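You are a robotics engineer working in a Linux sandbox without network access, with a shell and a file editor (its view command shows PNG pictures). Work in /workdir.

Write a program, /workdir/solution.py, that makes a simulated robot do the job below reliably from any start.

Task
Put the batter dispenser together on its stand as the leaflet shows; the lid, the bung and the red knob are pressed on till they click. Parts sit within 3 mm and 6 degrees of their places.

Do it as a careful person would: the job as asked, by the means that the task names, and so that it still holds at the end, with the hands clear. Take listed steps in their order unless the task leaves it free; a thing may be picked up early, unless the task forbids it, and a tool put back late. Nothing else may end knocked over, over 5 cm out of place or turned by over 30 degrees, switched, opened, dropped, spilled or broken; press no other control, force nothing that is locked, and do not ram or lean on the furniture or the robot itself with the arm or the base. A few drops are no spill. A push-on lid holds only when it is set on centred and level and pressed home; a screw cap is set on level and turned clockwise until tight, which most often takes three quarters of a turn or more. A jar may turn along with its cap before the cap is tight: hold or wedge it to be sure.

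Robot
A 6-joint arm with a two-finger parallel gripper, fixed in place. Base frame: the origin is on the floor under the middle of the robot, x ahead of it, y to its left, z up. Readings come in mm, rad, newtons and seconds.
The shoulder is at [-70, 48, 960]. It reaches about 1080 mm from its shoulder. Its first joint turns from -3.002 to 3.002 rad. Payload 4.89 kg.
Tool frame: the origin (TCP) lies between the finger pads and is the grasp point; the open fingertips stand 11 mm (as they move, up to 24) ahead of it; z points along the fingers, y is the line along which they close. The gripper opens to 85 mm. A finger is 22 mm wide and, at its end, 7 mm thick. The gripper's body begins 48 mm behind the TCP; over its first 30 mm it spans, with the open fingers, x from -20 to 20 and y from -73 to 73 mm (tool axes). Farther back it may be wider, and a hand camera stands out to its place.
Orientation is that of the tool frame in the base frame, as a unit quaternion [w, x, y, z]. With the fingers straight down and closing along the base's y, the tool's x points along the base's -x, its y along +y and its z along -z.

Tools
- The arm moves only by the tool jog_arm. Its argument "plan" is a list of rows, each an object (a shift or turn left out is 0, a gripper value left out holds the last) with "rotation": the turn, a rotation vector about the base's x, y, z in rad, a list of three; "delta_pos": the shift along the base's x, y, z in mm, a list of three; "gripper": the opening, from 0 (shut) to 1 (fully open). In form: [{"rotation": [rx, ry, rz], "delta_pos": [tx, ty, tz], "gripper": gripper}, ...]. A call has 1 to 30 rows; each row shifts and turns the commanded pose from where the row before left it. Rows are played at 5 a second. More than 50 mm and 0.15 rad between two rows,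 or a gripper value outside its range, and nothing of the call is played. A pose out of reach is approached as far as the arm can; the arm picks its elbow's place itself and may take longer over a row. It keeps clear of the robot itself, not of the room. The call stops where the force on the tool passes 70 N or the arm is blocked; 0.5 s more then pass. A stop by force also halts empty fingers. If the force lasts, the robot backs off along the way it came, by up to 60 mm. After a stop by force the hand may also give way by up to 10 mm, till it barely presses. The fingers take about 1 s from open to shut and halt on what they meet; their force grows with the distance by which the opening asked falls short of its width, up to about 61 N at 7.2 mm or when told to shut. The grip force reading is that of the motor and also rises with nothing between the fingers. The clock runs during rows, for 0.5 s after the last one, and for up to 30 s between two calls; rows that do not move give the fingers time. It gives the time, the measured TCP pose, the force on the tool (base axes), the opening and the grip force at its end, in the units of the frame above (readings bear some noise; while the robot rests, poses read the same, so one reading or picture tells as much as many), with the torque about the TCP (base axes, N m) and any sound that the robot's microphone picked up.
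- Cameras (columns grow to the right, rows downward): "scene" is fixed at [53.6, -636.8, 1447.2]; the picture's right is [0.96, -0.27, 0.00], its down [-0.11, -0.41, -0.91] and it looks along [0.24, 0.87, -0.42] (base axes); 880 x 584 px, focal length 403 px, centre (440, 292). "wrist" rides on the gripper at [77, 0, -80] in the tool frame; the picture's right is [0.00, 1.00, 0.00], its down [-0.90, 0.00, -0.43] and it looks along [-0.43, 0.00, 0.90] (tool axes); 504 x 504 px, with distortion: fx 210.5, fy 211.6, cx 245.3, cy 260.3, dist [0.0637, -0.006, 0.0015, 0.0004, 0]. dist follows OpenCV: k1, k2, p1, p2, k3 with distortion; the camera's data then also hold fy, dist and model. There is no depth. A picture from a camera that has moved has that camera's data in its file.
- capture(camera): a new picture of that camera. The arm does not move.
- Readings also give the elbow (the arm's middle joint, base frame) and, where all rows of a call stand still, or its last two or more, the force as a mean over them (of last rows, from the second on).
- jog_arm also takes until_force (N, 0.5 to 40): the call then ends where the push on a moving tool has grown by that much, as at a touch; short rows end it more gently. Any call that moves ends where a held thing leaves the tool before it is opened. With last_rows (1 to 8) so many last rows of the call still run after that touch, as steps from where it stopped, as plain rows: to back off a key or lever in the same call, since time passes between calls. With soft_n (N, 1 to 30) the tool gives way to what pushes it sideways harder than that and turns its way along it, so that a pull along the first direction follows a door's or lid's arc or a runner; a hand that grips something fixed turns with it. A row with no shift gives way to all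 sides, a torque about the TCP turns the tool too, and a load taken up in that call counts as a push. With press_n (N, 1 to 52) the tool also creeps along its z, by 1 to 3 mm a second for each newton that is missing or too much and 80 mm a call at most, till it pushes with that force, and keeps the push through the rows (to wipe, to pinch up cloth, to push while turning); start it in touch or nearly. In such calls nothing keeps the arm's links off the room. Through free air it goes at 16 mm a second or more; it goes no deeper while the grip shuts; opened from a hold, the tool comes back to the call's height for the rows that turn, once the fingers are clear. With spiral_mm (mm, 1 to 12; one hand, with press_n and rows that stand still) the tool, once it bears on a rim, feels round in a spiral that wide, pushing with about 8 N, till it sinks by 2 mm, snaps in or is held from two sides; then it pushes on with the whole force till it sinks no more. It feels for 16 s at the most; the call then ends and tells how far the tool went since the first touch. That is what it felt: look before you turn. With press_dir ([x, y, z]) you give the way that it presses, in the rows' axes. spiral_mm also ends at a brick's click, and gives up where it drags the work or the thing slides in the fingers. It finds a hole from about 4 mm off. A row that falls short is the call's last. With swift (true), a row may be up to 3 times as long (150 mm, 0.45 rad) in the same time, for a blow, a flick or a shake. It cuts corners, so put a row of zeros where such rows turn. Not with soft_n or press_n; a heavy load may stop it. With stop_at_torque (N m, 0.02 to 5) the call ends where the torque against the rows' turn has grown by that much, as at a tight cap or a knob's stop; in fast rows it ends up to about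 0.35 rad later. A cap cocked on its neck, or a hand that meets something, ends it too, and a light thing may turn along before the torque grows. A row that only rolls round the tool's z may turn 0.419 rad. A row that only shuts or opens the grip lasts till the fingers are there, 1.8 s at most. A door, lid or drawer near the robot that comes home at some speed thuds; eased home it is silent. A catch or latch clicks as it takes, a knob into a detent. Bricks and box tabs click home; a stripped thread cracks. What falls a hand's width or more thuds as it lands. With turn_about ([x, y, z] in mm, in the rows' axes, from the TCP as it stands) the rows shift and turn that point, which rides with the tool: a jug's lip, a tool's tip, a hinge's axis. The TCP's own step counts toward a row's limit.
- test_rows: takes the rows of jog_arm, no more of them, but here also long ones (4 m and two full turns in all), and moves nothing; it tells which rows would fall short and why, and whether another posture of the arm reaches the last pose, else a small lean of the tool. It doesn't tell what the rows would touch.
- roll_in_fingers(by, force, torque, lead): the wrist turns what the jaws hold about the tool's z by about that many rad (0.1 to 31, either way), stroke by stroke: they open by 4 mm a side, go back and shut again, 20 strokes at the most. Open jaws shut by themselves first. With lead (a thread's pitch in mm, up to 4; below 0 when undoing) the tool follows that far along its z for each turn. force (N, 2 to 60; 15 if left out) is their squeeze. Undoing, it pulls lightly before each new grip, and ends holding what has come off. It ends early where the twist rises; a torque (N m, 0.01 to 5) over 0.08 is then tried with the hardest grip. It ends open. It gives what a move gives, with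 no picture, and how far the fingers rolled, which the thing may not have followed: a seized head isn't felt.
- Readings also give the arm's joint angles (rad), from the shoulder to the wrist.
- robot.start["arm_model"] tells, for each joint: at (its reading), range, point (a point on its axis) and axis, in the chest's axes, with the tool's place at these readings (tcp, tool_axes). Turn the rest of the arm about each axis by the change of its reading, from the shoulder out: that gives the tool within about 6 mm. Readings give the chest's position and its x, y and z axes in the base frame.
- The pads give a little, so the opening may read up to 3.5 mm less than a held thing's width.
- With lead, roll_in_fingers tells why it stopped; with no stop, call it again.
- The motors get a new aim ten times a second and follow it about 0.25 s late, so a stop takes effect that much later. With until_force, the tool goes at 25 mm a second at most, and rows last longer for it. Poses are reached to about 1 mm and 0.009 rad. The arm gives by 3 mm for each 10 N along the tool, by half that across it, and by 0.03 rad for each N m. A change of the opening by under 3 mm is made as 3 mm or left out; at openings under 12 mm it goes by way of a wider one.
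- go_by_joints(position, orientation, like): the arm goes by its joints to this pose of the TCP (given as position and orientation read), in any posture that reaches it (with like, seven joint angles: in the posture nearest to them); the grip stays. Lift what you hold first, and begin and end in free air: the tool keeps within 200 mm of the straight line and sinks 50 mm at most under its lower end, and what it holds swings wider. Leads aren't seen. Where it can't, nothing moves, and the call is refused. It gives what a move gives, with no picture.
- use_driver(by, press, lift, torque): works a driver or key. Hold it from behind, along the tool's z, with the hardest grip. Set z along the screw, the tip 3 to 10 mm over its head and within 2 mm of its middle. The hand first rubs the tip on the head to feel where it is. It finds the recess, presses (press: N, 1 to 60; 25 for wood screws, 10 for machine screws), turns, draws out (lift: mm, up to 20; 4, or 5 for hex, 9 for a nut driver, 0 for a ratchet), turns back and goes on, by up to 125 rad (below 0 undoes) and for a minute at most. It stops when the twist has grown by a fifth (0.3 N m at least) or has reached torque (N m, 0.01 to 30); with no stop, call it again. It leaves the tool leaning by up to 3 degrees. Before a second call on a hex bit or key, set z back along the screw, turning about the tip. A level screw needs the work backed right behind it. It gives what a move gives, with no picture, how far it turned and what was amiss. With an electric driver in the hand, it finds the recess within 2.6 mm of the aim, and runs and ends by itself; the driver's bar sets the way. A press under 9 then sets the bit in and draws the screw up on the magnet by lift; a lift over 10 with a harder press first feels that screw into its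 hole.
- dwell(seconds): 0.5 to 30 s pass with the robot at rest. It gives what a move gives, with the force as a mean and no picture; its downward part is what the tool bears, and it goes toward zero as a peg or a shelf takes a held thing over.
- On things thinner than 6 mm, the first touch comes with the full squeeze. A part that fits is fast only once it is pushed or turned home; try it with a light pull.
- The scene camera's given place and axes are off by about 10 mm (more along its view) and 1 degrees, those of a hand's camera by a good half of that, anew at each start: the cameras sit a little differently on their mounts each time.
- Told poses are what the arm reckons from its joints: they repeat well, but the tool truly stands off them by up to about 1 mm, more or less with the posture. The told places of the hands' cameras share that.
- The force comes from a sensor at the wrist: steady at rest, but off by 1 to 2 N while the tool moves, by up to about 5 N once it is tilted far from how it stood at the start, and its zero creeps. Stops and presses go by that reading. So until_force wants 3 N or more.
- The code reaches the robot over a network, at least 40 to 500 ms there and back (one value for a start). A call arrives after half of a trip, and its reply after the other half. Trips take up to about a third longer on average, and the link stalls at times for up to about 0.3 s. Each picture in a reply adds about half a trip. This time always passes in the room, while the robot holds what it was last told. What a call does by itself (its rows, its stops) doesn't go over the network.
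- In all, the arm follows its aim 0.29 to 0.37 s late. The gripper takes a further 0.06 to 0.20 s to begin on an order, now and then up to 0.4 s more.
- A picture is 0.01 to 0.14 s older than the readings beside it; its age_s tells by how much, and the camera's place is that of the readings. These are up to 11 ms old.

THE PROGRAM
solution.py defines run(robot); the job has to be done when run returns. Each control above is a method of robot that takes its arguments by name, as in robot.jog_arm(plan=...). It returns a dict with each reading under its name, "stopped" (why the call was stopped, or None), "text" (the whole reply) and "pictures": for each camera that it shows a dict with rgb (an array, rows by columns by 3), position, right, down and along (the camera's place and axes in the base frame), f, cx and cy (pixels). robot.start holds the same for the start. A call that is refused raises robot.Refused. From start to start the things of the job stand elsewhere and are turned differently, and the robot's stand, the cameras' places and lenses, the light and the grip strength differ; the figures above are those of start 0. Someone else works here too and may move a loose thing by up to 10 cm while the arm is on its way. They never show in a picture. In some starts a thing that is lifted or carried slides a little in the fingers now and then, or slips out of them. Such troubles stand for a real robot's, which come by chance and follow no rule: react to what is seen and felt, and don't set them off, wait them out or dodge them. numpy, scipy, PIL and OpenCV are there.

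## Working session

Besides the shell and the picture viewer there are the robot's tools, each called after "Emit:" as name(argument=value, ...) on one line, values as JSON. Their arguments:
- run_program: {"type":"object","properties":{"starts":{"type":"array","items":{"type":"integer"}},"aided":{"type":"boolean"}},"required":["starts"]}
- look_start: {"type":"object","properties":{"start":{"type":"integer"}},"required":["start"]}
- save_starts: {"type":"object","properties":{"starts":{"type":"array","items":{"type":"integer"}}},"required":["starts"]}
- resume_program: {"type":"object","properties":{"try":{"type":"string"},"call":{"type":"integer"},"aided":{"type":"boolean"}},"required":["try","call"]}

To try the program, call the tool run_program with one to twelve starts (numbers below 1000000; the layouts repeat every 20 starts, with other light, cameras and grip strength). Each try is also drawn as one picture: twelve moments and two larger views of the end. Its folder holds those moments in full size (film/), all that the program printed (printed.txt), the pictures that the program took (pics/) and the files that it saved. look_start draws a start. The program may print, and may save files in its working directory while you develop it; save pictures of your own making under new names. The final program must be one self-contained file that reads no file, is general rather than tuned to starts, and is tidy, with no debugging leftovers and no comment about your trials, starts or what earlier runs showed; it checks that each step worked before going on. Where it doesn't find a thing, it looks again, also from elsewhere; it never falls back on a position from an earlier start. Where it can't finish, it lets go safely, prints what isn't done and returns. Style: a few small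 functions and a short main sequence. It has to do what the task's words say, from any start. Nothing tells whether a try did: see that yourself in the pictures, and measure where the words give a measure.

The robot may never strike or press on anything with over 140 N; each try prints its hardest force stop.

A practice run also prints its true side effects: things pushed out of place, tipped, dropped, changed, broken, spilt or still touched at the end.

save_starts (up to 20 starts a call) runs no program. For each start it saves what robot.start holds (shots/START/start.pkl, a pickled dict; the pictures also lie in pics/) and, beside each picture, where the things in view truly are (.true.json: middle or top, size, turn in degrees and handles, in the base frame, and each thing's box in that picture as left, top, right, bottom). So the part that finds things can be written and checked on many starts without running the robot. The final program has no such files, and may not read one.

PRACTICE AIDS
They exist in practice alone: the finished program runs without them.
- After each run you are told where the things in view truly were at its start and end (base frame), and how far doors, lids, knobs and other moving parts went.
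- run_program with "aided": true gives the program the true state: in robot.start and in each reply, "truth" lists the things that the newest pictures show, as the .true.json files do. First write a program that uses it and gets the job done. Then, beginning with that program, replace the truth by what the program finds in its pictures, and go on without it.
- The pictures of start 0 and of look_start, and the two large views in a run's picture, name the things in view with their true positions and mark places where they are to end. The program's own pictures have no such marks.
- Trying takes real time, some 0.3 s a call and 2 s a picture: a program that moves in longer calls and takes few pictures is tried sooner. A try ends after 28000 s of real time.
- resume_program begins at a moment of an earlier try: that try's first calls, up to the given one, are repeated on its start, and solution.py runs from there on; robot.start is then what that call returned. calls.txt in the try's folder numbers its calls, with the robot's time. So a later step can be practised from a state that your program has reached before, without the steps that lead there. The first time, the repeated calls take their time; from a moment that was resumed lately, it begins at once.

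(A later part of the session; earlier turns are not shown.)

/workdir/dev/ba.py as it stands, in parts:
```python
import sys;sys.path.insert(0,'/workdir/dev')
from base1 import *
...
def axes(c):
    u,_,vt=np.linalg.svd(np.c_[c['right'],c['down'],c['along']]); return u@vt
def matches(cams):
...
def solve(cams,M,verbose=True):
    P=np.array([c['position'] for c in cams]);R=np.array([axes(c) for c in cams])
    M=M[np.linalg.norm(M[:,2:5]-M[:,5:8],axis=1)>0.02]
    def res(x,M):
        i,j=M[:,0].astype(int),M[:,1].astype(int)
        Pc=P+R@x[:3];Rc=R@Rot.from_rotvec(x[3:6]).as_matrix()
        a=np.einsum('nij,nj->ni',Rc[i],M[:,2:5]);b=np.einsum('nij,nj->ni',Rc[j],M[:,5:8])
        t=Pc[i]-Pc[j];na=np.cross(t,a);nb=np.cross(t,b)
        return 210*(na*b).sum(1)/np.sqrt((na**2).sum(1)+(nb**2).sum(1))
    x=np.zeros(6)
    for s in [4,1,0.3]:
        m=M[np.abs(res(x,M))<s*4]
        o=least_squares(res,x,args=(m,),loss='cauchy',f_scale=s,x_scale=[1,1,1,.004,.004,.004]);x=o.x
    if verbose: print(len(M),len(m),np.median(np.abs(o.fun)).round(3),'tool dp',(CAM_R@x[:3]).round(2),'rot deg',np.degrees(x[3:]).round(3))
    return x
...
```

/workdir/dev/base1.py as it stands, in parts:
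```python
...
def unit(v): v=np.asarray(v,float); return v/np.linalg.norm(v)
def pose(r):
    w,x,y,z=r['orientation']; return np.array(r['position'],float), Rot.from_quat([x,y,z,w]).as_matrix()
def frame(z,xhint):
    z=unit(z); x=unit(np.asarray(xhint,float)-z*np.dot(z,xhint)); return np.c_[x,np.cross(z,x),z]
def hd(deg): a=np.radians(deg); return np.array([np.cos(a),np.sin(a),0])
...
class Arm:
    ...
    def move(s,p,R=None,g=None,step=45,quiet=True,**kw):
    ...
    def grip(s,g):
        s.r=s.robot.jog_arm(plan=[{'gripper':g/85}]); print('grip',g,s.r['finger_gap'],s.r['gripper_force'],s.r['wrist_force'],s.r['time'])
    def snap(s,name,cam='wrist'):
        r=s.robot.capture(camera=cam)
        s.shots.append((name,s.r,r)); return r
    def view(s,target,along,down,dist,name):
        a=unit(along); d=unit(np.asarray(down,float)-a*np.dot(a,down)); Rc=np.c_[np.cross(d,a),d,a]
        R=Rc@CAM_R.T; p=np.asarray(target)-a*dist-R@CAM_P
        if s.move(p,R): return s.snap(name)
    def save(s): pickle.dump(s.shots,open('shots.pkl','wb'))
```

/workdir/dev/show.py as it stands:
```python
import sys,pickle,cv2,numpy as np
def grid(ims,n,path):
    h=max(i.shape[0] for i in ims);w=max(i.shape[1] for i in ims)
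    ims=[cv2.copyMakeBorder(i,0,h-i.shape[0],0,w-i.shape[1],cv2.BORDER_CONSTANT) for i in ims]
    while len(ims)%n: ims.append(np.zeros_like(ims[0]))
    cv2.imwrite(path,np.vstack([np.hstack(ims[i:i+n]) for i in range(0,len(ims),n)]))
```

```bash
cd /workdir; cat > dev/vis0.py <<'E'
import sys;sys.path.insert(0,'/workdir/dev')
from base1 import *
from ba import *
from show import grid
def se3(p=(0,0,0),R=np.eye(3)):
    T=np.eye(4);T[:3,:3]=R;T[:3,3]=p;return T
def apply(T,P): return P@T[:3,:3].T+T[:3,3]
def nudge(x): return se3(x[:3],Rot.from_rotvec(x[3:6]).as_matrix())
inv=np.linalg.inv
class Piece:
    def __init__(s,profile,half=(0,0),at=(0,0),lut=True):
        s.prof=np.array(profile,float);s.half=np.array(half,float);s.at=np.array(at,float)
        s.lo=np.array([0,s.prof[:,1].min()-20]);s.hi=s.prof.max(0)+20
        if lut:
            w,h=np.ceil((s.hi-s.lo)*4).astype(int)+1;m=np.zeros((h,w),np.uint8)
            cv2.fillPoly(m,[np.round((s.prof-s.lo)*4).astype(np.int32)],1)
            s.lut=(cv2.distanceTransform(1-m,cv2.DIST_L2,0)-cv2.distanceTransform(m,cv2.DIST_L2,0)+m)/4
    def distance(s,P):
        q=np.maximum(np.abs(P[...,:2]-s.at)-s.half,0)
        rz=np.stack([np.hypot(q[...,0],q[...,1]),P[...,2]],-1)
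        i=np.round((np.clip(rz,s.lo,s.hi)-s.lo)*4).astype(int)
        return s.lut[i[...,1],i[...,0]]
    def outline(s,r,step,ns=None):
        n=ns or int(max(3,np.ceil(r*np.pi/2/step)));C=[];N=[]
        for k,sg in enumerate([(1,1),(-1,1),(-1,-1),(1,-1)]):
            a=(k+(np.arange(n)+.5)/n)*np.pi/2;N.append(np.c_[np.cos(a),np.sin(a)]);C.append(np.tile(s.half*sg,(n,1)))
            m=int(2*s.half[k%2]/step)
            if m:
                d=np.array([np.cos((k+1)*np.pi/2),np.sin((k+1)*np.pi/2)]).round()
                t=np.array([-d[1],d[0]]);C.append(s.half*sg+t*((np.arange(m)+.5)/m*2*s.half[k%2])[:,None]);N.append(np.tile(d,(m,1)))
        return np.vstack(C)+s.at,np.vstack(N)
    def edges(s,eye,step,ref=None):
        ref=ref or s
        P=[];T=[];n=len(s.prof)
        for i in range(n):
            (r,z),(r2,z2)=s.prof[i],s.prof[(i+1)%n]
            a,b=unit(ref.prof[i]-ref.prof[i-1]),ref.prof[(i+1)%n]-ref.prof[i]
            if ref.prof[i,0]>0 and a@unit(b)<0.85:
                C,N=ref.outline(ref.prof[i,0],step)
                if ref is not s: C=(C-ref.at)*np.divide(s.half,ref.half,out=np.ones(2),where=ref.half>0)+s.at
                P.append(np.c_[C+N*r,np.full(len(C),z)]);T.append(np.c_[-N[:,1],N[:,0],0*N[:,0]])
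            if b[1]>1e-6 and not s.half.any():
                e=eye[:2]-s.at;c=(r+(r2-r)/(z2-z)*(eye[2]-z))/np.hypot(*e)
                e0=eye[:2]-ref.at;c0=(ref.prof[i,0]+b[0]/b[1]*(eye[2]-ref.prof[i,1]))/np.hypot(*e0)
                if abs(c0)<0.97:
                    m=int(max(1,np.hypot(*b)/step));t=((np.arange(m)+.5)/m)[:,None]
                    for sg in (1,-1):
                        an=np.arctan2(e[1],e[0])+sg*np.arccos(np.clip(c,-1,1));d=np.array([np.cos(an),np.sin(an)])
                        p,q=np.r_[s.at+d*r,z],np.r_[s.at+d*r2,z2];P.append(p+(q-p)*t);T.append(np.tile(unit(q-p),(m,1)))
        return np.vstack(P),np.vstack(T)
def cyl(r,z0,z1,**k): return Piece([(0,z0),(r,z0),(r,z1),(0,z1)],**k)
def tube(ri,r,z0,z1,**k): return Piece([(ri,z0),(r,z0),(r,z1),(ri,z1)],**k)
class View:
    def __init__(s,c,mount,gap=85):
        s.c=c;s.T0=se3(c['position'],axes(c));s.T=s.T0@nudge(mount);s.gap=gap
        s.img=cv2.GaussianBlur(c['rgb'].astype('f'),(0,0),0.7)
    def project(s,P,T=None):
        q=apply(inv(s.T if T is None else T),P);c=s.c;x,y=q[...,0]/q[...,2],q[...,1]/q[...,2]
        k1,k2,p1,p2,_=c.get('dist',[0]*5);r2=x*x+y*y;k=1+k1*r2+k2*r2*r2
        return np.stack([(x*k+2*p1*x*y+p2*(r2+2*x*x))*c['f']+c['cx'],(y*k+p1*(r2+2*y*y)+2*p2*x*y)*c.get('fy',c['f'])+c['cy']],-1)
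def sample(img,uv): return cv2.remap(img,uv.astype('f'),None,cv2.INTER_CUBIC,borderMode=cv2.BORDER_REPLICATE)
def visible(pieces,P,eye):
    d=eye-P;d/=np.linalg.norm(d,axis=1)[:,None]
    Q=P[:,None]+d[:,None]*np.arange(0.5,150,1.)[None,:,None]
    return np.min([p.distance(Q).min(1) for p in pieces],0)>-0.3
def find_edges(view,P,Tn,w):
    uv=view.project(P);t=view.project(P+Tn*0.1)-uv;t/=np.linalg.norm(t,axis=1)[:,None]+1e-9;n=np.c_[-t[:,1],t[:,0]]
    o=np.arange(-w-1,w+1.01,0.25)
    pr=sum(sample(view.img,uv[:,None]+n[:,None]*o[None,:,None]+k*t[:,None]) for k in(-1,0,1))/3
    g=np.linalg.norm(pr[:,4:]-pr[:,:-4],axis=2);o=o[2:-2]
    pk=np.zeros_like(g);pk[:,1:-1]=np.where((g[:,1:-1]>=g[:,2:])&(g[:,1:-1]>g[:,:-2]),g[:,1:-1],0)
    sc=np.minimum(pk,25)*np.exp(-(o/w)**2);i=np.clip(sc.argmax(1),1,len(o)-2);k=np.arange(len(i))
    a,b,c=g[k,i-1],g[k,i],g[k,i+1];off=o[i]+0.125*(a-c)/np.minimum(a-2*b+c,-1e-6)
    ok=(pk[k,i]>4)&(uv[:,1]<330)&(uv.min(1)>5)&(uv[:,0]<499)
    return uv+n*np.where(ok,off,0)[:,None],n,np.where(ok,np.minimum(pk[k,i],20)/20,0)
def draw(view,P,centre,half,k,col=(0,255,0)):
    c=np.round(view.project(np.array(centre,float)[None])[0]).astype(int);x0,y0=c-half
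    im=cv2.warpAffine(view.c['rgb'][:,:,::-1].copy(),np.array([[k,0,-x0*k],[0,k,-y0*k]],float),(int(2*half*k),int(2*half*k)),flags=cv2.INTER_CUBIC)
    for u in (view.project(P)-[x0,y0])*k: cv2.circle(im,tuple(np.round(u*8).astype(int).tolist()),6,col,-1,cv2.LINE_AA,3)
    return im
def fit_dims(views,build,dims,T,free=(0,1),ws=(4,2,1.5,1.2),step=2,prior=3):
    names=list(dims);x=np.r_[np.zeros(len(free)),[dims[n] for n in names]];x0=x.copy()
    def unpack(x,lut=False):
        d=np.zeros(6);d[list(free)]=x[:len(free)];d[3:]*=0.02
        return T@nudge(d),build(lut=lut,**dict(zip(names,x[len(free):])))
    for w in ws:
        T1,ref=unpack(x,True);obs=[]
        for v in views:
            eye=apply(inv(T1),v.T[:3,3]);P,Tn=map(np.vstack,zip(*[p.edges(eye,step) for p in ref]));vis=visible(ref,P,eye)
            obs.append((eye,vis,*find_edges(v,apply(T1,P[vis]),Tn[vis]@T1[:3,:3].T,w)))
        def res(x):
            T2,ps=unpack(x);out=[(x-x0)/prior*0.3]
            for v,(eye,vis,uv,n,wt) in zip(views,obs):
                P=np.vstack([p.edges(eye,step,r)[0] for p,r in zip(ps,ref)])[vis]
                out.append(((v.project(apply(T2,P))-uv)*n).sum(1)*np.sqrt(wt))
            return np.concatenate(out)
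        o=least_squares(res,x,loss='cauchy',f_scale=w/4,diff_step=None,max_nfev=8);x=o.x
    T1,ref=unpack(x,True);print('pose',T1[:3,3].round(2),np.degrees(Rot.from_matrix(T1[:3,:3]).as_euler('ZYX')).round(1),{n:round(float(a),2) for n,a in zip(names,x[len(free):])},'med',np.median(np.abs(o.fun[o.fun!=0])).round(3))
    Ps=[]
    for v in views:
        eye=apply(inv(T1),v.T[:3,3]);P=np.vstack([p.edges(eye,step)[0] for p in ref]);Ps.append(apply(T1,P[visible(ref,P,eye)]))
    return T1,Ps
def yaw(d): return Rot.from_euler('z',d,degrees=True).as_matrix()
E
cat > tmp/e.py <<'E'
import sys;sys.path.insert(0,'dev')
from vis0 import *
sh=pickle.load(open('runs/005_start14/shots.pkl','rb'))+pickle.load(open('runs/006_start14/shots.pkl','rb'))
cams=[s[2]['pictures']['wrist'] for s in sh if s[0][:4] not in('grip','fing')]
m=solve(cams,matches(cams));print(m.tolist())
V=lambda n:[View(s[2]['pictures']['wrist'],m) for s in sh if s[0]==n]
E=np.zeros((0,3))+[0,0,0]
ims=[draw(v,np.array([[798,246,776.]]),[798,246,760],90,2.6) for v in V('lid')[:4]]+[draw(v,np.array([[559,246,767.]]),[559,246,755],35,6.6) for v in V('bungknob')[:4]]+[draw(v,np.array([[343,484,925.]]),[343,484,800],80,2.9) for v in V('rodlow')]+[draw(v,np.array([[678,167,786.]]),[678,167,765],45,5.1) for v in V('spring')[1::2]]
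grid(ims,4,'tmp/z.png')
E
python3 tmp/e.py
```

```text
35574 3999 0.278 tool dp [ 3.34  1.84 -9.57] rot deg [0.139 0.493 0.261]
[1.8419935296862595, 1.1017053245224453, -10.077693971306537, 0.0024316897577876797, 0.008603546749002168, 0.004553814270716938]
```

View /workdir/tmp/z.png

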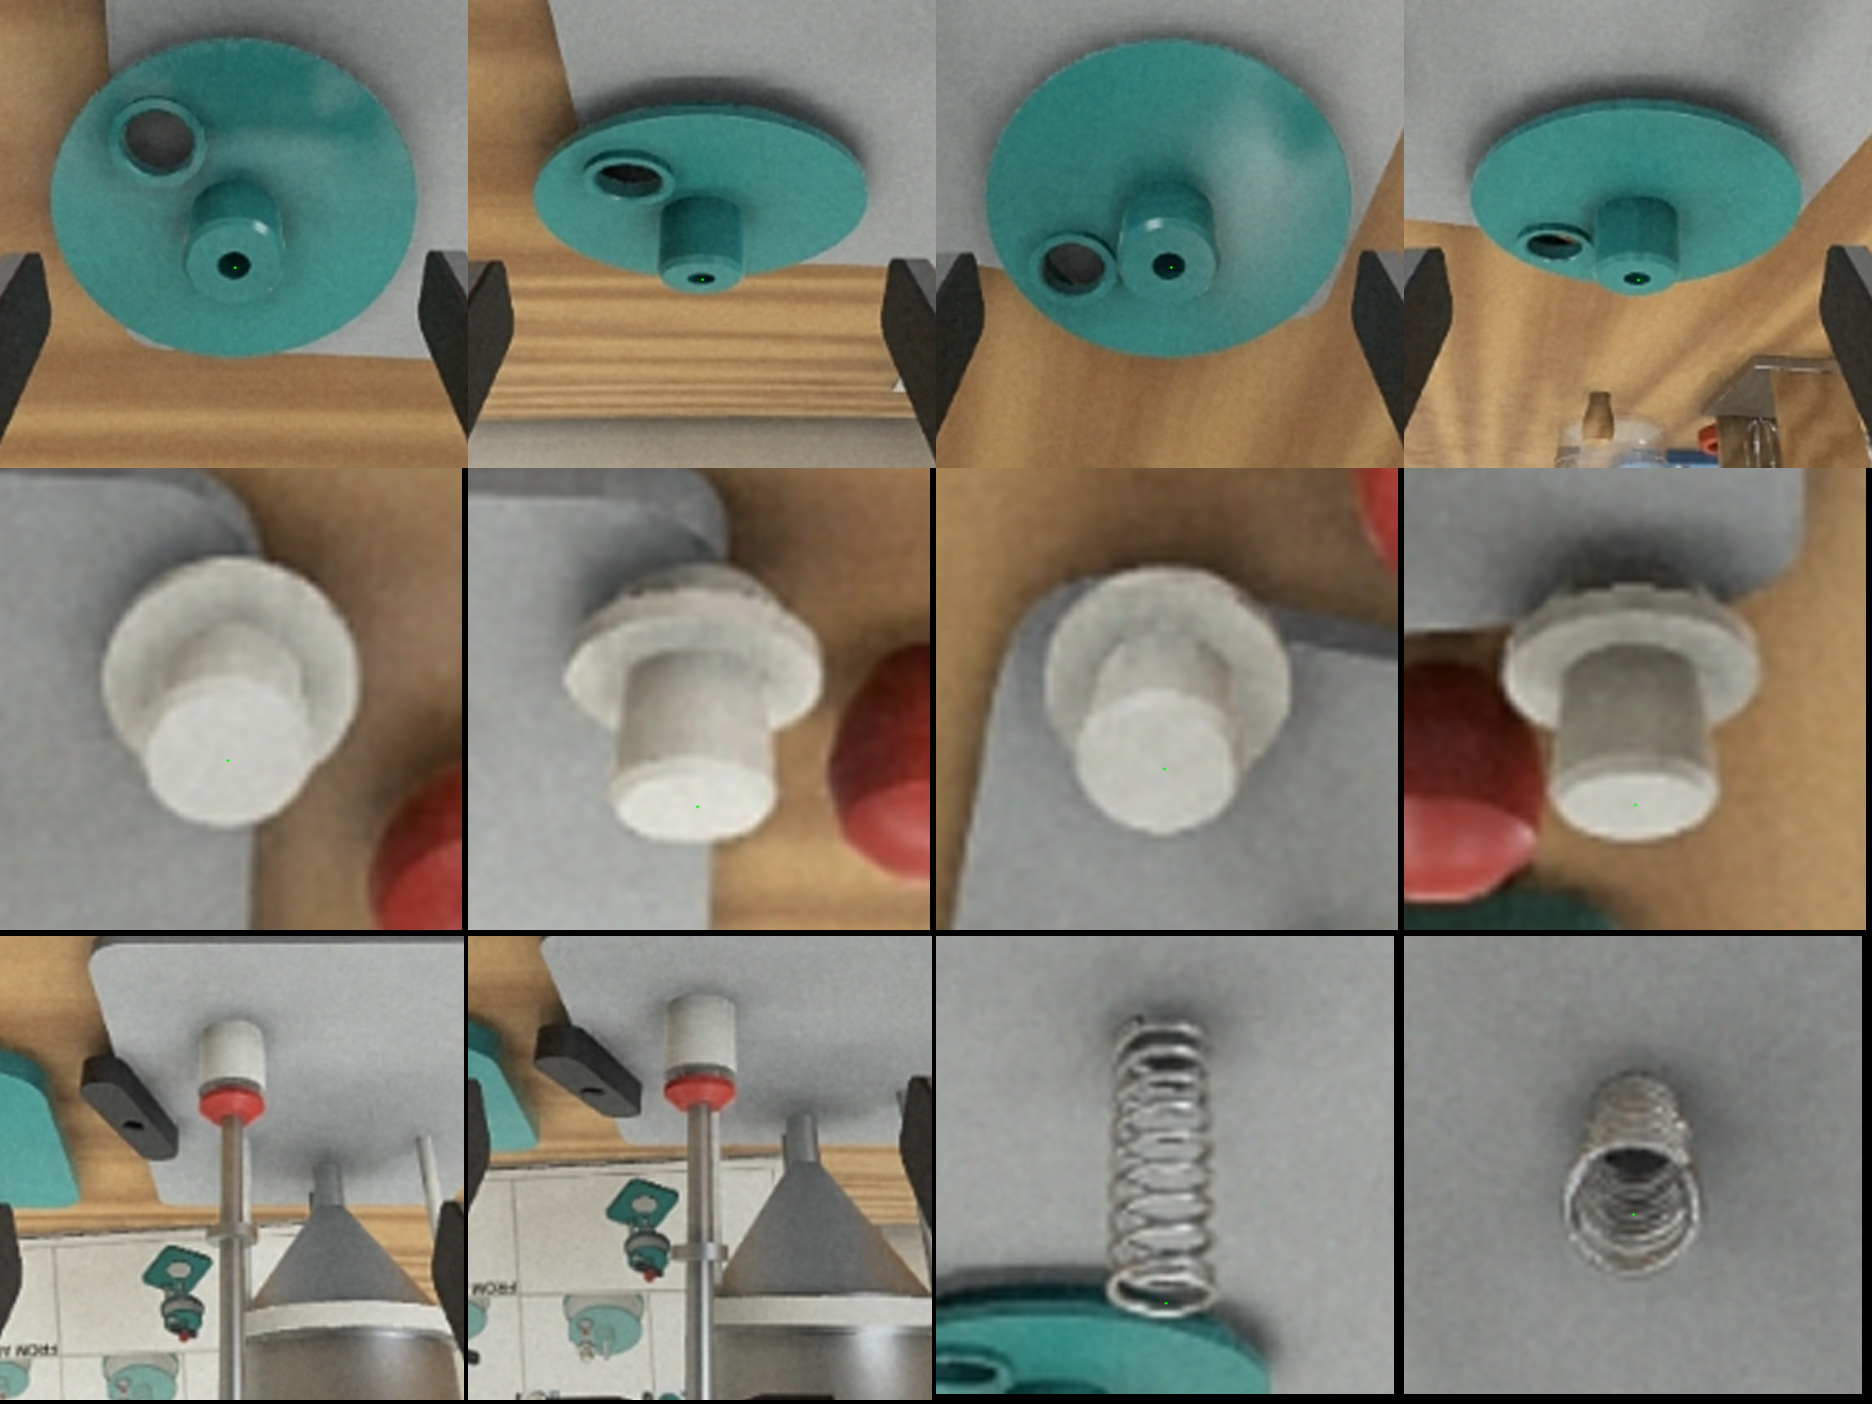

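```bash
cd /workdir; cat > tmp/e.py <<'E'
import sys;sys.path.insert(0,'dev')
from vis0 import *
sh=pickle.load(open('runs/005_start14/shots.pkl','rb'))+pickle.load(open('runs/006_start14/shots.pkl','rb'))
m=np.array([1.8419935296862595, 1.1017053245224453, -10.077693971306537, 0.0024316897577876797, 0.008603546749002168, 0.004553814270716938])
V=lambda n:[View(s[2]['pictures']['wrist'],m) for s in sh if s[0]==n]
ims=[]
def go(vs,build,dims,T,c,half,free=(0,1),show=(0,1,2),**k):
    T,Ps=fit_dims(vs,build,dims,T,free,**k)
    for i in show: ims.append(draw(vs[i],Ps[i],apply(T,np.array(c,float)),half,230/half))
def lid(lut,R,z0,z1,rb,zb,rh,fx,fi,fo,fz):
    return [Piece([(rh,z0),(R,z0),(R,z1),(rb,z1),(rb,zb),(rh,zb)],lut=lut),tube(fi,fo,z1-0.01,fz,at=(fx,0),lut=lut)]
go(V('lid'),lid,dict(R=56,z0=8,z1=11,rb=13,zb=33,rh=4.5,fx=33,fi=10.5,fo=13.5,fz=13),se3([798,246,743],yaw(-97)),[0,0,20],90,(0,1,5),show=(0,1))
def bung(lut,rp,zp,rf,zf,rh,zt): return [Piece([(0,0),(rp,0),(rp,zp),(rf,zp),(rf,zf),(rh,zf),(rh,zt),(0,zt)],lut=lut)]
go(V('bungknob'),bung,dict(rp=10,zp=6,rf=13.5,zf=9,rh=8,zt=24),se3([559,246,743]),[0,0,12],35,step=1,show=(0,1))
def hop(lut,R,ri,zt,rf,zf,zf0,zc,rs,zs): return [Piece([(rs-1,0),(rs,0),(rs,zs),(R,zc),(R,zf0),(rf,zf0),(rf,zf),(R,zf),(R,zt),(ri,zt),(ri,zc),(rs-1,zs)],lut=lut)]
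go(V('hopper')+V('rodlow'),hop,dict(R=52,ri=50.5,zt=130,rf=57,zf=97,zf0=94,zc=88,rs=8,zs=20),se3([392,612,749]),[0,0,90],100,show=(0,1,2,4))
def rod(lut,r,zt,rc,zc0,zc1,rp,zp0,zp1,zp2,rp2): return [Piece([(0,zp0-5),(9,zp0-5),(rp,zp0),(rp,zp1),(rp2,zp2),(r,zp2),(r,zc0),(rc,zc0),(rc,zc1),(r,zc1),(r,zt),(0,zt)],lut=lut)]
go(V('rod')+V('rodlow'),rod,dict(r=4,zt=182,rc=9,zc0=80,zc1=83,rp=13,zp0=33,zp1=35,zp2=41,rp2=7),se3([343,484,743]),[0,0,100],110,show=(0,2,4,5),step=1.5)
def stand(lut,a,b,rc,zb,ri,ro,z0,z1,y,rd,yp,rp): return [cyl(rc,0,zb,half=(a-rc,b-rc),lut=lut),tube(ri,ro,z0,z1,at=(0,y),lut=lut),cyl(rd,zb-1,zb+1,at=(0,y),lut=lut),cyl(rp,zb,z0,at=(0,yp),lut=lut)]
go(V('stand')+V('cal'),stand,dict(a=75,b=88,rc=20,zb=12,ri=53,ro=61,z0=150,z1=158,y=-13,rd=32,yp=66,rp=8),se3([528,435,735],yaw(-51)),[0,0,100],130,(0,1,5),show=(0,1,2,3),step=4,ws=(8,5,3,2,1.2))
grid(ims,4,'tmp/z.png')
E
time python3 tmp/e.py
```

```text
pose [797.84 245.66 743.  ] [-96.4   0.    0. ] {'R': 54.76, 'z0': 6.95, 'z1': 10.41, 'rb': 13.39, 'zb': 32.67, 'rh': 4.21, 'fx': 33.89, 'fi': 9.96, 'fo': 13.39, 'fz': 13.41} med 0.287
pose [559.24 245.61 743.  ] [0. 0. 0.] {'rp': 8.44, 'zp': 6.97, 'rf': 13.58, 'zf': 9.97, 'rh': 7.61, 'zt': 24.43} med 0.274
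pose [392.83 611.54 749.  ] [0. 0. 0.] {'R': 52.08, 'ri': 50.33, 'zt': 128.87, 'rf': 56.95, 'zf': 97.06, 'zf0': 97.01, 'zc': 83.91, 'rs': 7.8, 'zs': 23.38} med 0.25
pose [343.21 484.25 743.  ] [0. 0. 0.] {'r': 3.91, 'zt': 179.69, 'rc': 8.99, 'zc0': 84.1, 'zc1': 84.09, 'rp': 12.58, 'zp0': 32.53, 'zp1': 32.55, 'zp2': 38.65, 'rp2': 4.51} med 0.217
pose [528.31 434.76 735.  ] [-50.6   0.    0. ] {'a': 74.67, 'b': 87.73, 'rc': 24.45, 'zb': 15.09, 'ri': 53.54, 'ro': 60.86, 'z0': 150.47, 'z1': 159.81, 'y': -11.74, 'rd': 36.11, 'yp': 65.99, 'rp': 7.8} med 0.208
real	0m30.519s
user	0m42.522s
sys	0m0.542s
```

View /workdir/tmp/z.png

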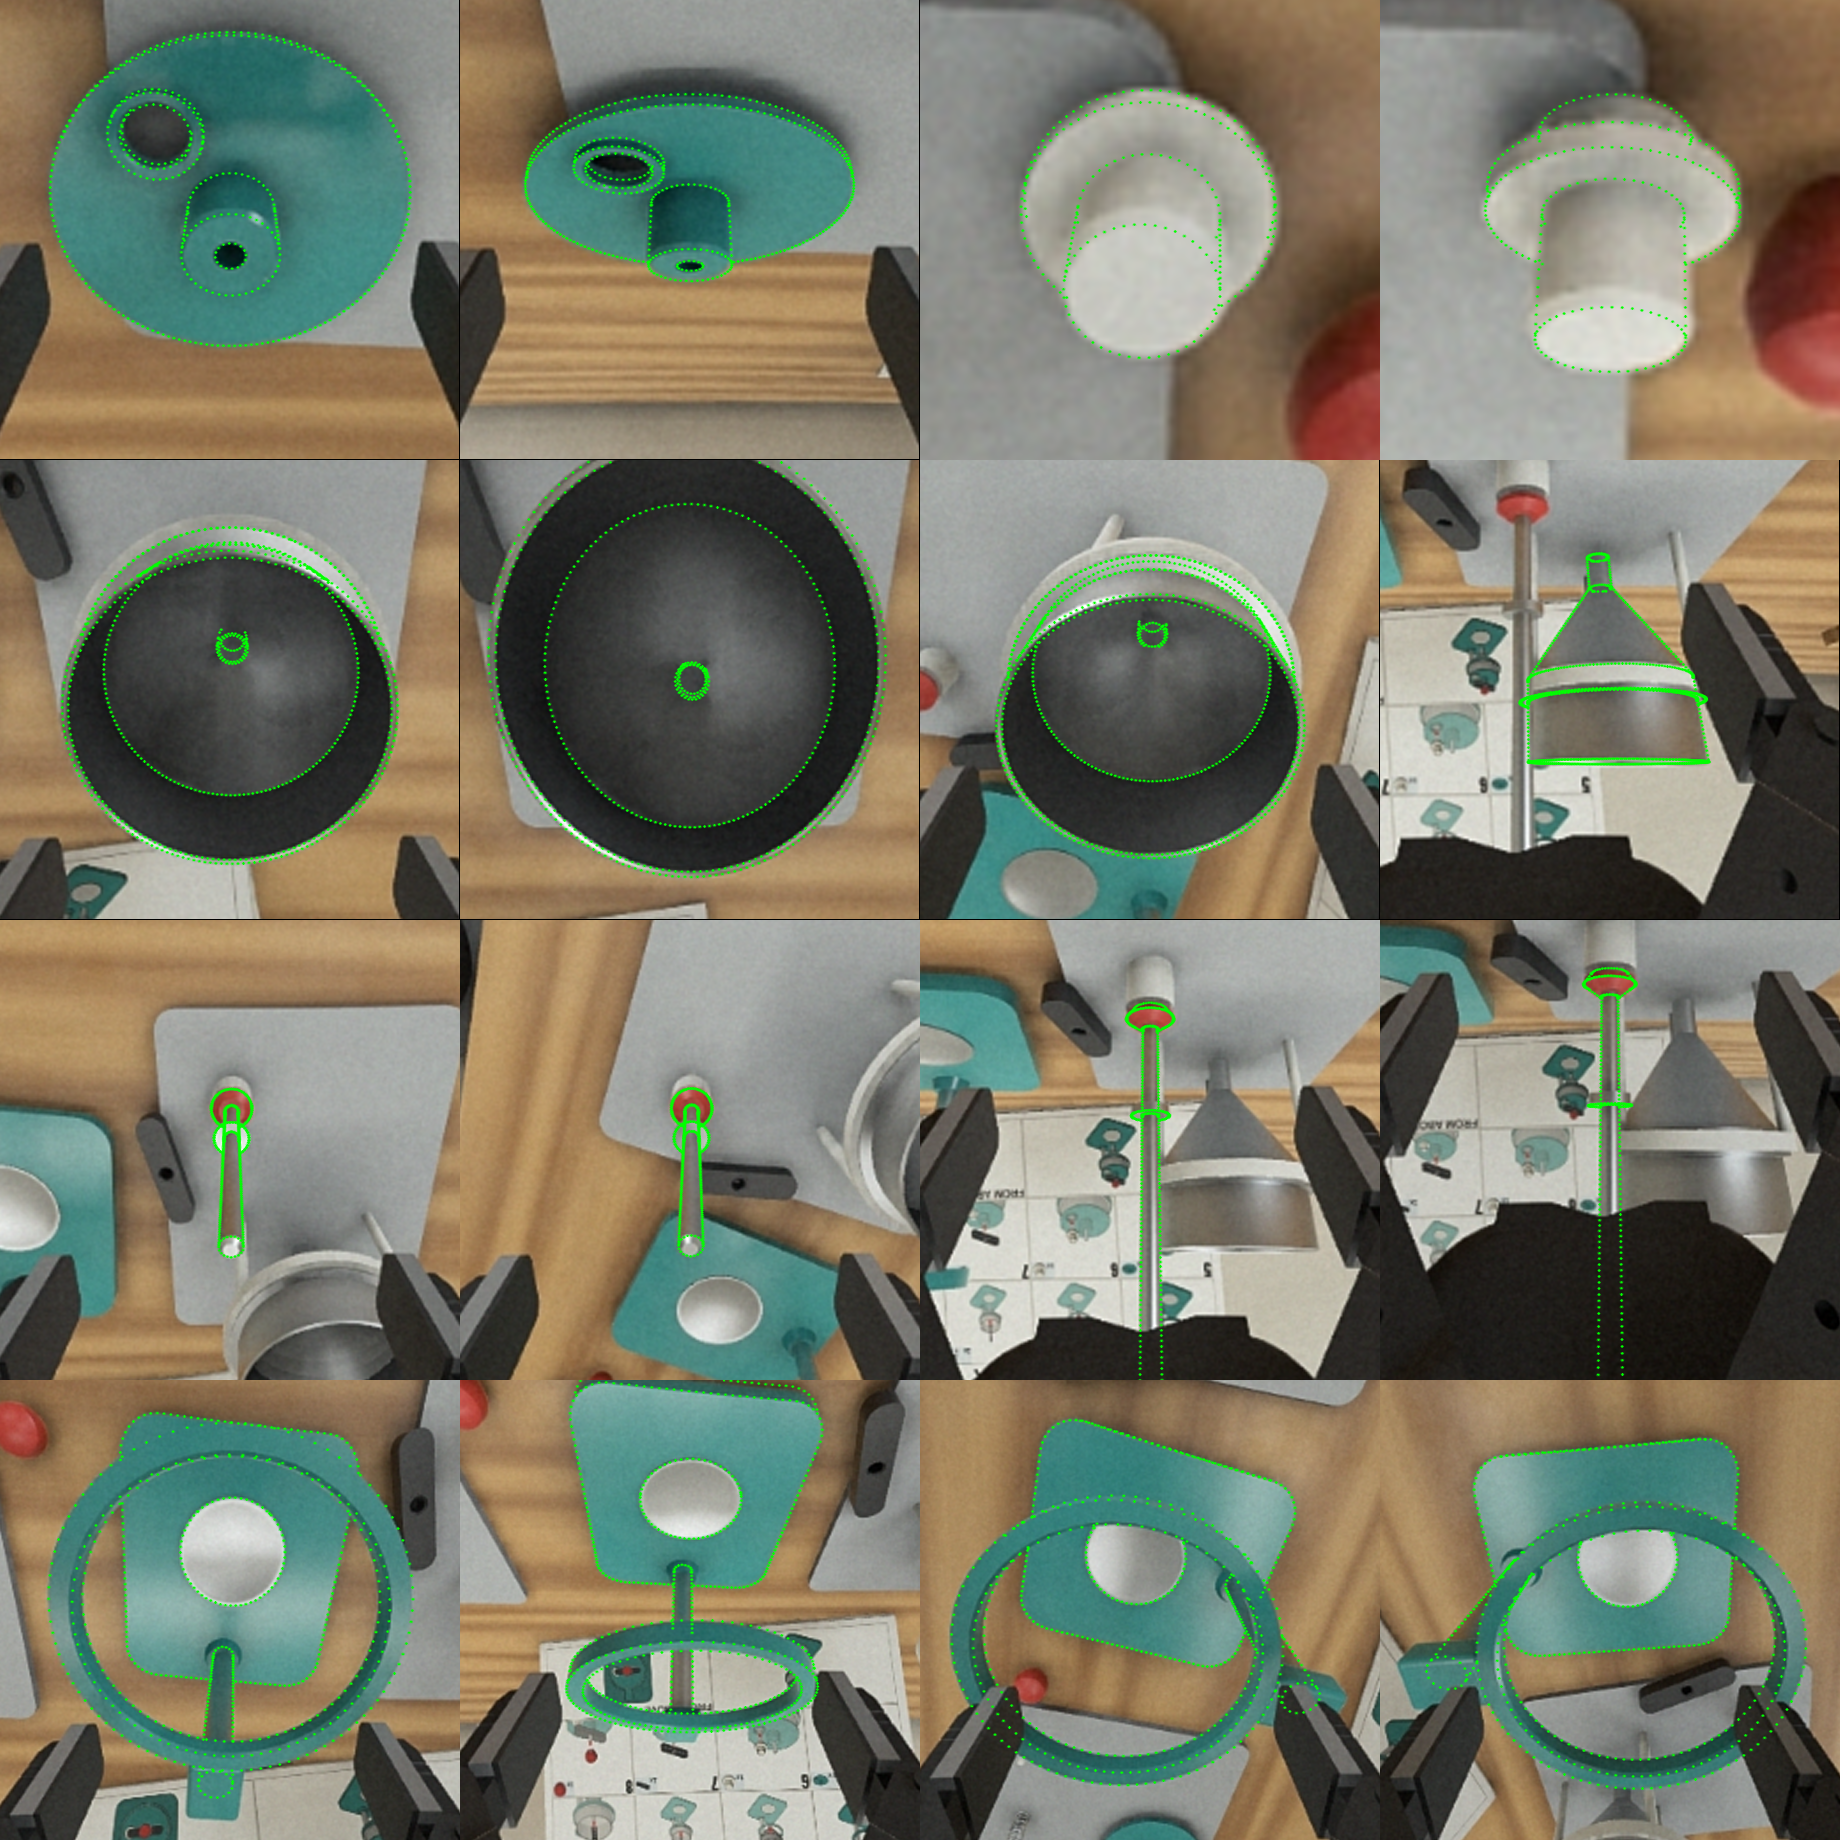

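```bash
cd /workdir; cat >> dev/base1.py <<'E'
    def here(s): return pose(s.r)[0]
    def say(s,tag):
        r=s.r;print(tag,r['position'],'F',r['wrist_force'],'T',r['ft_torque'],'gap',r['finger_gap'],r['gripper_force'],'stop:',r['stopped'],{k:v for k,v in r.items() if k not in ('position','wrist_force','ft_torque','finger_gap','gripper_force','stopped','text','orientation','joint angles','elbow','chest position','chest axes','truth','pictures',"joints allow a turn about the tool's z of")})
    def down(s,d,f,tag='down'):
        n=int(np.ceil(d/4));s.r=s.robot.jog_arm(plan=[{'delta_pos':[0,0,-d/n]}]*n,until_force=f);s.say(tag)
    def truth(s,*names):
        for t in s.shots[-1][2].get('truth',[]):
            if any(n in t['name'] for n in names): print('   truth',t['name'],t['centre'],t['yaw'],t['tilt'],t['foot_top_z'])
def tip(g): return 24.3-57.15+np.sqrt(57.15**2-(g/2-5.2)**2)
E
cat dev/base1.py > solution.py; cat >> solution.py <<'E'
def run(robot):
    A=Arm(robot); v=hd(45); u=hd(-45); R0=frame(-Z,-v)
    C=np.array([528.31,434.76,0])-11.8*hd(39.4)
    def to(p,R=None):
        A.move(p,R); A.move(p,R)
    A.move([500,205,1080],R0)
    H=np.array([392.83,611.54,0])-v*50.6; R=frame(-Z,u)
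    A.move(H+Z*1050,R,g=20); A.move(H+Z*920,R); to(H+Z*883,R); A.snap('hopper0'); A.grip(0); A.snap('hopper1')
    A.move(H+Z*1045,R); A.say('lifted'); A.snap('hopper2');A.truth('hopper')
    to(C-v*50.6+Z*1045,R); A.snap('hopper3'); to(C-v*50.6+Z*960,R); A.snap('hopper4'); A.down(35,5); A.grip(20); A.move(A.here()+Z*60); A.snap('hopper5');A.truth('hopper','stand')
    P=np.array([343.21,484.25,0])
    A.move(C+Z*1020,R0,g=25); A.move(P+Z*1000,R0); to(P+Z*925,R0); A.snap('rod0'); A.grip(0); A.snap('rod1'); A.move(P+Z*1125,R0); A.say('lifted'); A.snap('rod2'); A.truth('rod')
    to(C+Z*1125,R0); A.snap('rod3'); to(C+Z*1020,R0); A.snap('rod4'); A.down(50,4); A.grip(25); A.move(A.here()+Z*45); A.snap('rod5'); A.truth('rod','hopper','stand')
    for roll in (-70,70):
        A.move(A.here(),frame(-Z,-hd(45+roll))); A.snap('rod6')
    P=np.array([678,167,0.])
    A.move(P+Z*1040,R0,g=30); to(P+Z*795,R0); A.snap('spring0'); A.grip(0); A.snap('spring1'); A.move(P+Z*1050,R0); A.say('lifted'); A.snap('spring2'); A.truth('spring')
    to(C+Z*1040,R0); A.snap('spring3'); A.down(85,4); A.snap('spring4'); A.grip(30); A.move(C+Z*1030); A.snap('spring5'); A.truth('rod','spring')
    A.save()
E
```

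```text
(no output)
```

Emit:
run_program(starts=[14], aided=true)

```text
start 14: the program ran to its end; ended at 90 s after 59 calls; force stops 0; side effects: none; picture: runs/007_start14/film.png
truly, at the start (base frame, mm): dispenser stand middle [528.0, 435.0, 815.0], turned -51.0 degrees; batter hopper middle [392.0, 612.0, 814.0], turned -45.0 degrees; valve rod middle [343.0, 484.0, 834.0], turned -45.0 degrees; valve spring middle [678.0, 167.0, 764.0], turned -106.0 degrees; lifting bar middle [414.0, 489.0, 750.0], turned 60.0 degrees; hopper lid middle [798.0, 246.0, 759.0], turned -97.0 degrees; filler bung middle [559.0, 246.0, 755.0], turned 111.0 degrees; red rod knob middle [559.0, 288.0, 748.0], turned 155.0 degrees; grey prep board middle [706.0, 247.0, 749.0], turned -48.0 degrees
truly, at the end (base frame, mm): dispenser stand middle [528.0, 435.0, 815.0], turned -51.0 degrees; batter hopper middle [519.0, 428.0, 866.0], turned -45.0 degrees; valve rod middle [519.0, 428.0, 893.0], turned -50.0 degrees; valve spring middle [520.0, 427.0, 908.0], turned -108.0 degrees; lifting bar middle [414.0, 489.0, 750.0], turned 60.0 degrees; hopper lid middle [798.0, 246.0, 759.0], turned -97.0 degrees; filler bung middle [559.0, 246.0, 755.0], turned 111.0 degrees; red rod knob middle [559.0, 288.0, 748.0], turned 155.0 degrees; grey prep board middle [361.0, 573.0, 789.0], turned -45.0 degrees; leaflet middle [707.0, 661.0, 868.0], turned -37.0 degrees; grey prep board middle [706.0, 247.0, 749.0], turned -48.0 degrees
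75.5, 1045.7] F [-0.1, -0.1, -2.4] T [-0.07, 0.05, -0.01] gap 3.6 48.7 stop: None {'time': 14.9}
   truth batter hopper [392.0, 611.0, 976.0] -45.0 0 [910.0, 1041.0]
   truth hopper lid [798.0, 246.0, 759.0] -97.0 0 [743.0, 776.0]
down [483.3, 390.8, 935.2] F [0.1, -0.1, -2.0] T [-0.05, 0.11, 0.02] gap 3.6 48.5 stop: stopped in row 9: the force on the tool changed by as much as was asked; the commanded pose now lies on the row's line, as far along as the tool got {'time': 24.9, 'stopped in row 9': "the force on the tool changed by as much as was asked; the commanded pose now lies on the row's line, as far along as the tool got"}
grip 20 20.0 0.1 [0.2, 0.0, -0.2] 26.5
   truth dispenser stand [528.0, 435.0, 815.0] -51.0 0 [735.0, 895.0]
   truth batter hopper [519.0, 427.0, 866.0] -45.0 0 [801.0, 931.0]
   truth hopper lid [798.0, 246.0, 759.0] -97.0 0 [743.0, 776.0]
grip 0 8.1 52.4 [0.4, 0.2, 0.0] 39.2
lifted [342.9, 483.9, 1125.3] F [0.0, 0.1, -0.7] T [0.0, -0.01, 0.0] gap 8.1 52.7 stop: None {'time': 41.8}
   truth valve rod [343.0, 484.0, 1034.0] -50.0 0 [943.0, 1126.0]
   truth red rod knob [559.0, 288.0, 748.0] 155.0 0 [735.0, 762.0]
down [519.3, 427.4, 984.3] F [0.1, 0.0, 0.2] T [-0.04, -0.06, 0.02] gap 8.1 52.6 stop: stopped in row 12: the force on the tool changed by as much as was asked; the commanded pose now lies on the row's line, as far along as the tool got {'time': 53.0, 'stopped in row 12': "the force on the tool changed by as much as was asked; the commanded pose now lies on the row's line, as far along as the tool got"}
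grip 25 25.5 0.0 [-0.2, 0.2, 0.0] 54.4
   truth dispenser stand [528.0, 435.0, 815.0] -51.0 0 [735.0, 895.0]
   truth batter hopper [519.0, 428.0, 866.0] -45.0 0 [801.0, 931.0]
   truth valve rod [519.0, 428.0, 893.0] -50.0 0 [802.0, 984.0]
   truth hopper lid [798.0, 246.0, 759.0] -97.0 0 [743.0, 776.0]
   truth red rod knob [559.0, 288.0, 748.0] 155.0 0 [735.0, 762.0]
grip 0 15.6 52.6 [0.2, 0.0, 0.5] 73.3
lifted [677.9, 166.8, 1050.2] F [0.2, 0.0, -0.4] T [0.0, 0.03, -0.02] gap 15.6 53.1 stop: None {'time': 76.0}
   truth valve spring [678.0, 167.0, 1020.0] -106.0 0 [998.0, 1041.0]
down [519.8, 427.2, 954.3] F [0.2, 0.0, -0.2] T [0.01, 0.04, 0.03] gap 15.6 53.0 stop: None {'time': 86.3}
grip 30 30.4 0.1 [0.2, 0.2, -0.1] 88.2
   truth valve rod [519.0, 428.0, 893.0] -50.0 0 [802.0, 984.0]
   truth valve spring [520.0, 427.0, 908.0] -108.0 0 [886.0, 929.0]
   truth red rod knob [559.0, 288.0, 748.0] 155.0 0 [735.0, 762.0]
```

```bash
cd /workdir; cat > tmp/e.py <<'E'
import sys;sys.path.insert(0,'dev')
from vis0 import *
sh=pickle.load(open('runs/005_start14/shots.pkl','rb'))+pickle.load(open('runs/006_start14/shots.pkl','rb'))
s7=pickle.load(open('runs/007_start14/shots.pkl','rb'))
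m=np.array([1.8419935296862595, 1.1017053245224453, -10.077693971306537, 0.0024316897577876797, 0.008603546749002168, 0.004553814270716938])
V=lambda n:[View(s[2]['pictures']['wrist'],m) for s in sh+s7 if s[0]==n]
ims=[]
def go(vs,build,dims,T,c,half,free=(0,1),show=(0,1,2),**k):
    T,Ps=fit_dims(vs,build,dims,T,free,**k)
    for i in show: ims.append(draw(vs[i],Ps[i],apply(T,np.array(c,float)),half,190/half))
def bar(lut,a,r,h): return [cyl(r,0,h,half=(a,0),lut=lut)]
go(V('rodlow')+V('rod')+V('stand')[:2],bar,dict(a=32,r=10,h=14),se3([414,489,743],yaw(60)),[0,0,7],50,(0,1,5),show=(1,))
def knob(lut,r,z): 
    a=np.linspace(-1.04,np.pi/2,14);p=np.c_[r*np.cos(a),z+r*np.sin(a)];p[-1,0]=0
    return [Piece([(0,p[0,1])]+p.tolist(),lut=lut)]
go(V('bungknob'),knob,dict(r=14.5,z=12.5),se3([559,288,735]),[0,0,12],30,show=(0,1),step=1)
def rod(lut,r,zt): return [Piece([(0,100),(r,100),(r,zt-2.5),(2.5,zt),(0,zt)],lut=lut)]
go(V('rod5')+V('rod6'),rod,dict(r=4,zt=182),se3([519,427.5,802]),[0,0,160],50,show=(0,1),step=1.5)
for n in ['hopper1','hopper4','rod1','rod3','rod4','rod5','spring1','spring3','spring4','spring5']:
    ims.append(cv2.resize(V(n)[0].c['rgb'][160:400,120:360,::-1],(380,380),interpolation=cv2.INTER_CUBIC))
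grid(ims,5,'tmp/z.png')
E
time python3 tmp/e.py
```

```text
pose [413.98 488.61 743.  ] [60.1  0.   0. ] {'a': 32.05, 'r': 10.06, 'h': 13.55} med 0.134
pose [559.6  287.74 735.  ] [0. 0. 0.] {'r': 14.19, 'z': 13.89} med 0.265
pose [519.43 428.04 802.  ] [0. 0. 0.] {'r': 3.7, 'zt': 182.16} med 0.252
real	0m2.251s
user	0m2.118s
sys	0m0.231s
```

View /workdir/tmp/z.png

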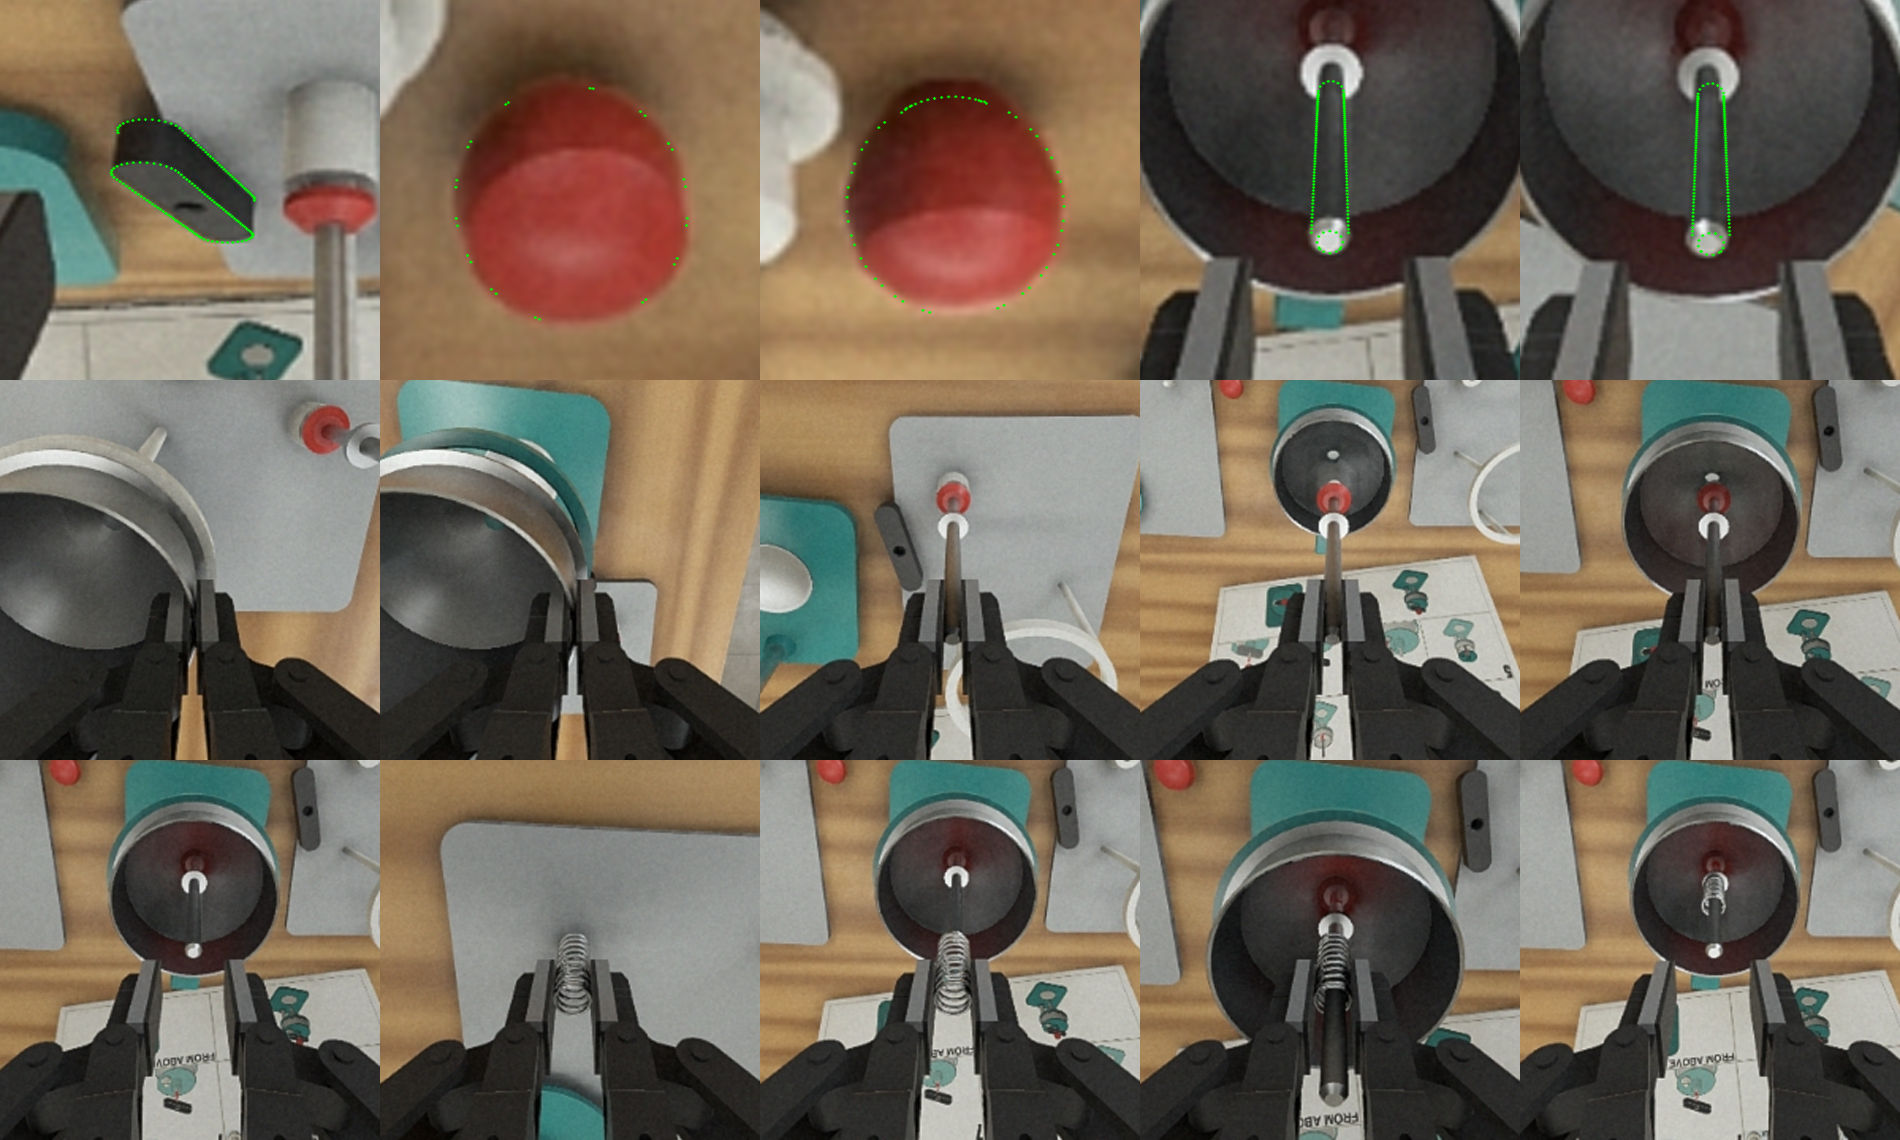

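```bash
cd /workdir; cat dev/base1.py > solution.py; cat >> solution.py <<'E'
def run(robot):
    A=Arm(robot); v=hd(45); u=hd(-45); R0=frame(-Z,-v)
    C=np.array([519.4,427.7,0])
    def to(p,R=None):
        A.move(p,R); A.move(p,R)
    def showoff(n):
        A.move([400,400,1100],R0)
        A.move([230,520,1280],frame(-Z,hd(180+15))); A.snap(n+'_side','scene')
        A.move([230,520,1280],frame(-Z-hd(0)*0.9,hd(180+15))); A.snap(n+'_under','scene')
        A.move([400,400,1100],R0)
    def press(f):
        A.r=robot.jog_arm(plan=[{}]*10,press_n=f); A.say(f'press {f}'); print(A.r['text'].split('chest axes')[1])
    P=np.array([797.84,245.66,0]); R=frame(-Z,hd(-96.4))
    A.move(C+Z*1060)
    A.move(P+Z*1000,R,g=45); to(P+Z*779.7,R); A.snap('lid0'); A.grip(0); A.snap('lid1'); A.move(P+Z*1060,R); A.say('lifted'); showoff('lid')
    R=frame(-Z,hd(-50.6)); A.move(C+Z*1060,R); to(C+Z*1027,R); A.snap('lid3'); A.down(75,5); A.snap('lid4'); A.truth('lid','rod')
    A.down(20,40); A.snap('lid5'); A.truth('lid','rod'); A.move(A.here()); A.say('relax'); A.grip(45); A.move(C+Z*1030); A.snap('lid6'); A.truth('lid','rod','hopper')
    P=np.array([559.24,245.61,0]); R=frame(-Z,hd(-90))
    R=frame(-Z,hd(-50.6)); 
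    A.move(P+Z*1000,R,g=26); to(P+Z*(743+12+24.2),R); A.snap('bung0'); A.grip(0); A.snap('bung1'); A.move(P+Z*1060,R); A.say('lifted'); showoff('bung')
    B=C+34*hd(-50.6); A.move(B+Z*1060,R); to(B+Z*(937.5+12+24.2+8),R); A.snap('bung3'); A.down(25,5); A.snap('bung4'); A.truth('bung')
    A.down(20,40); A.snap('bung5'); A.truth('bung'); A.grip(30); A.move(B+Z*1030); A.snap('bung6'); A.truth('lid','bung')
    A.save()
E
```

```text
(no output)
```

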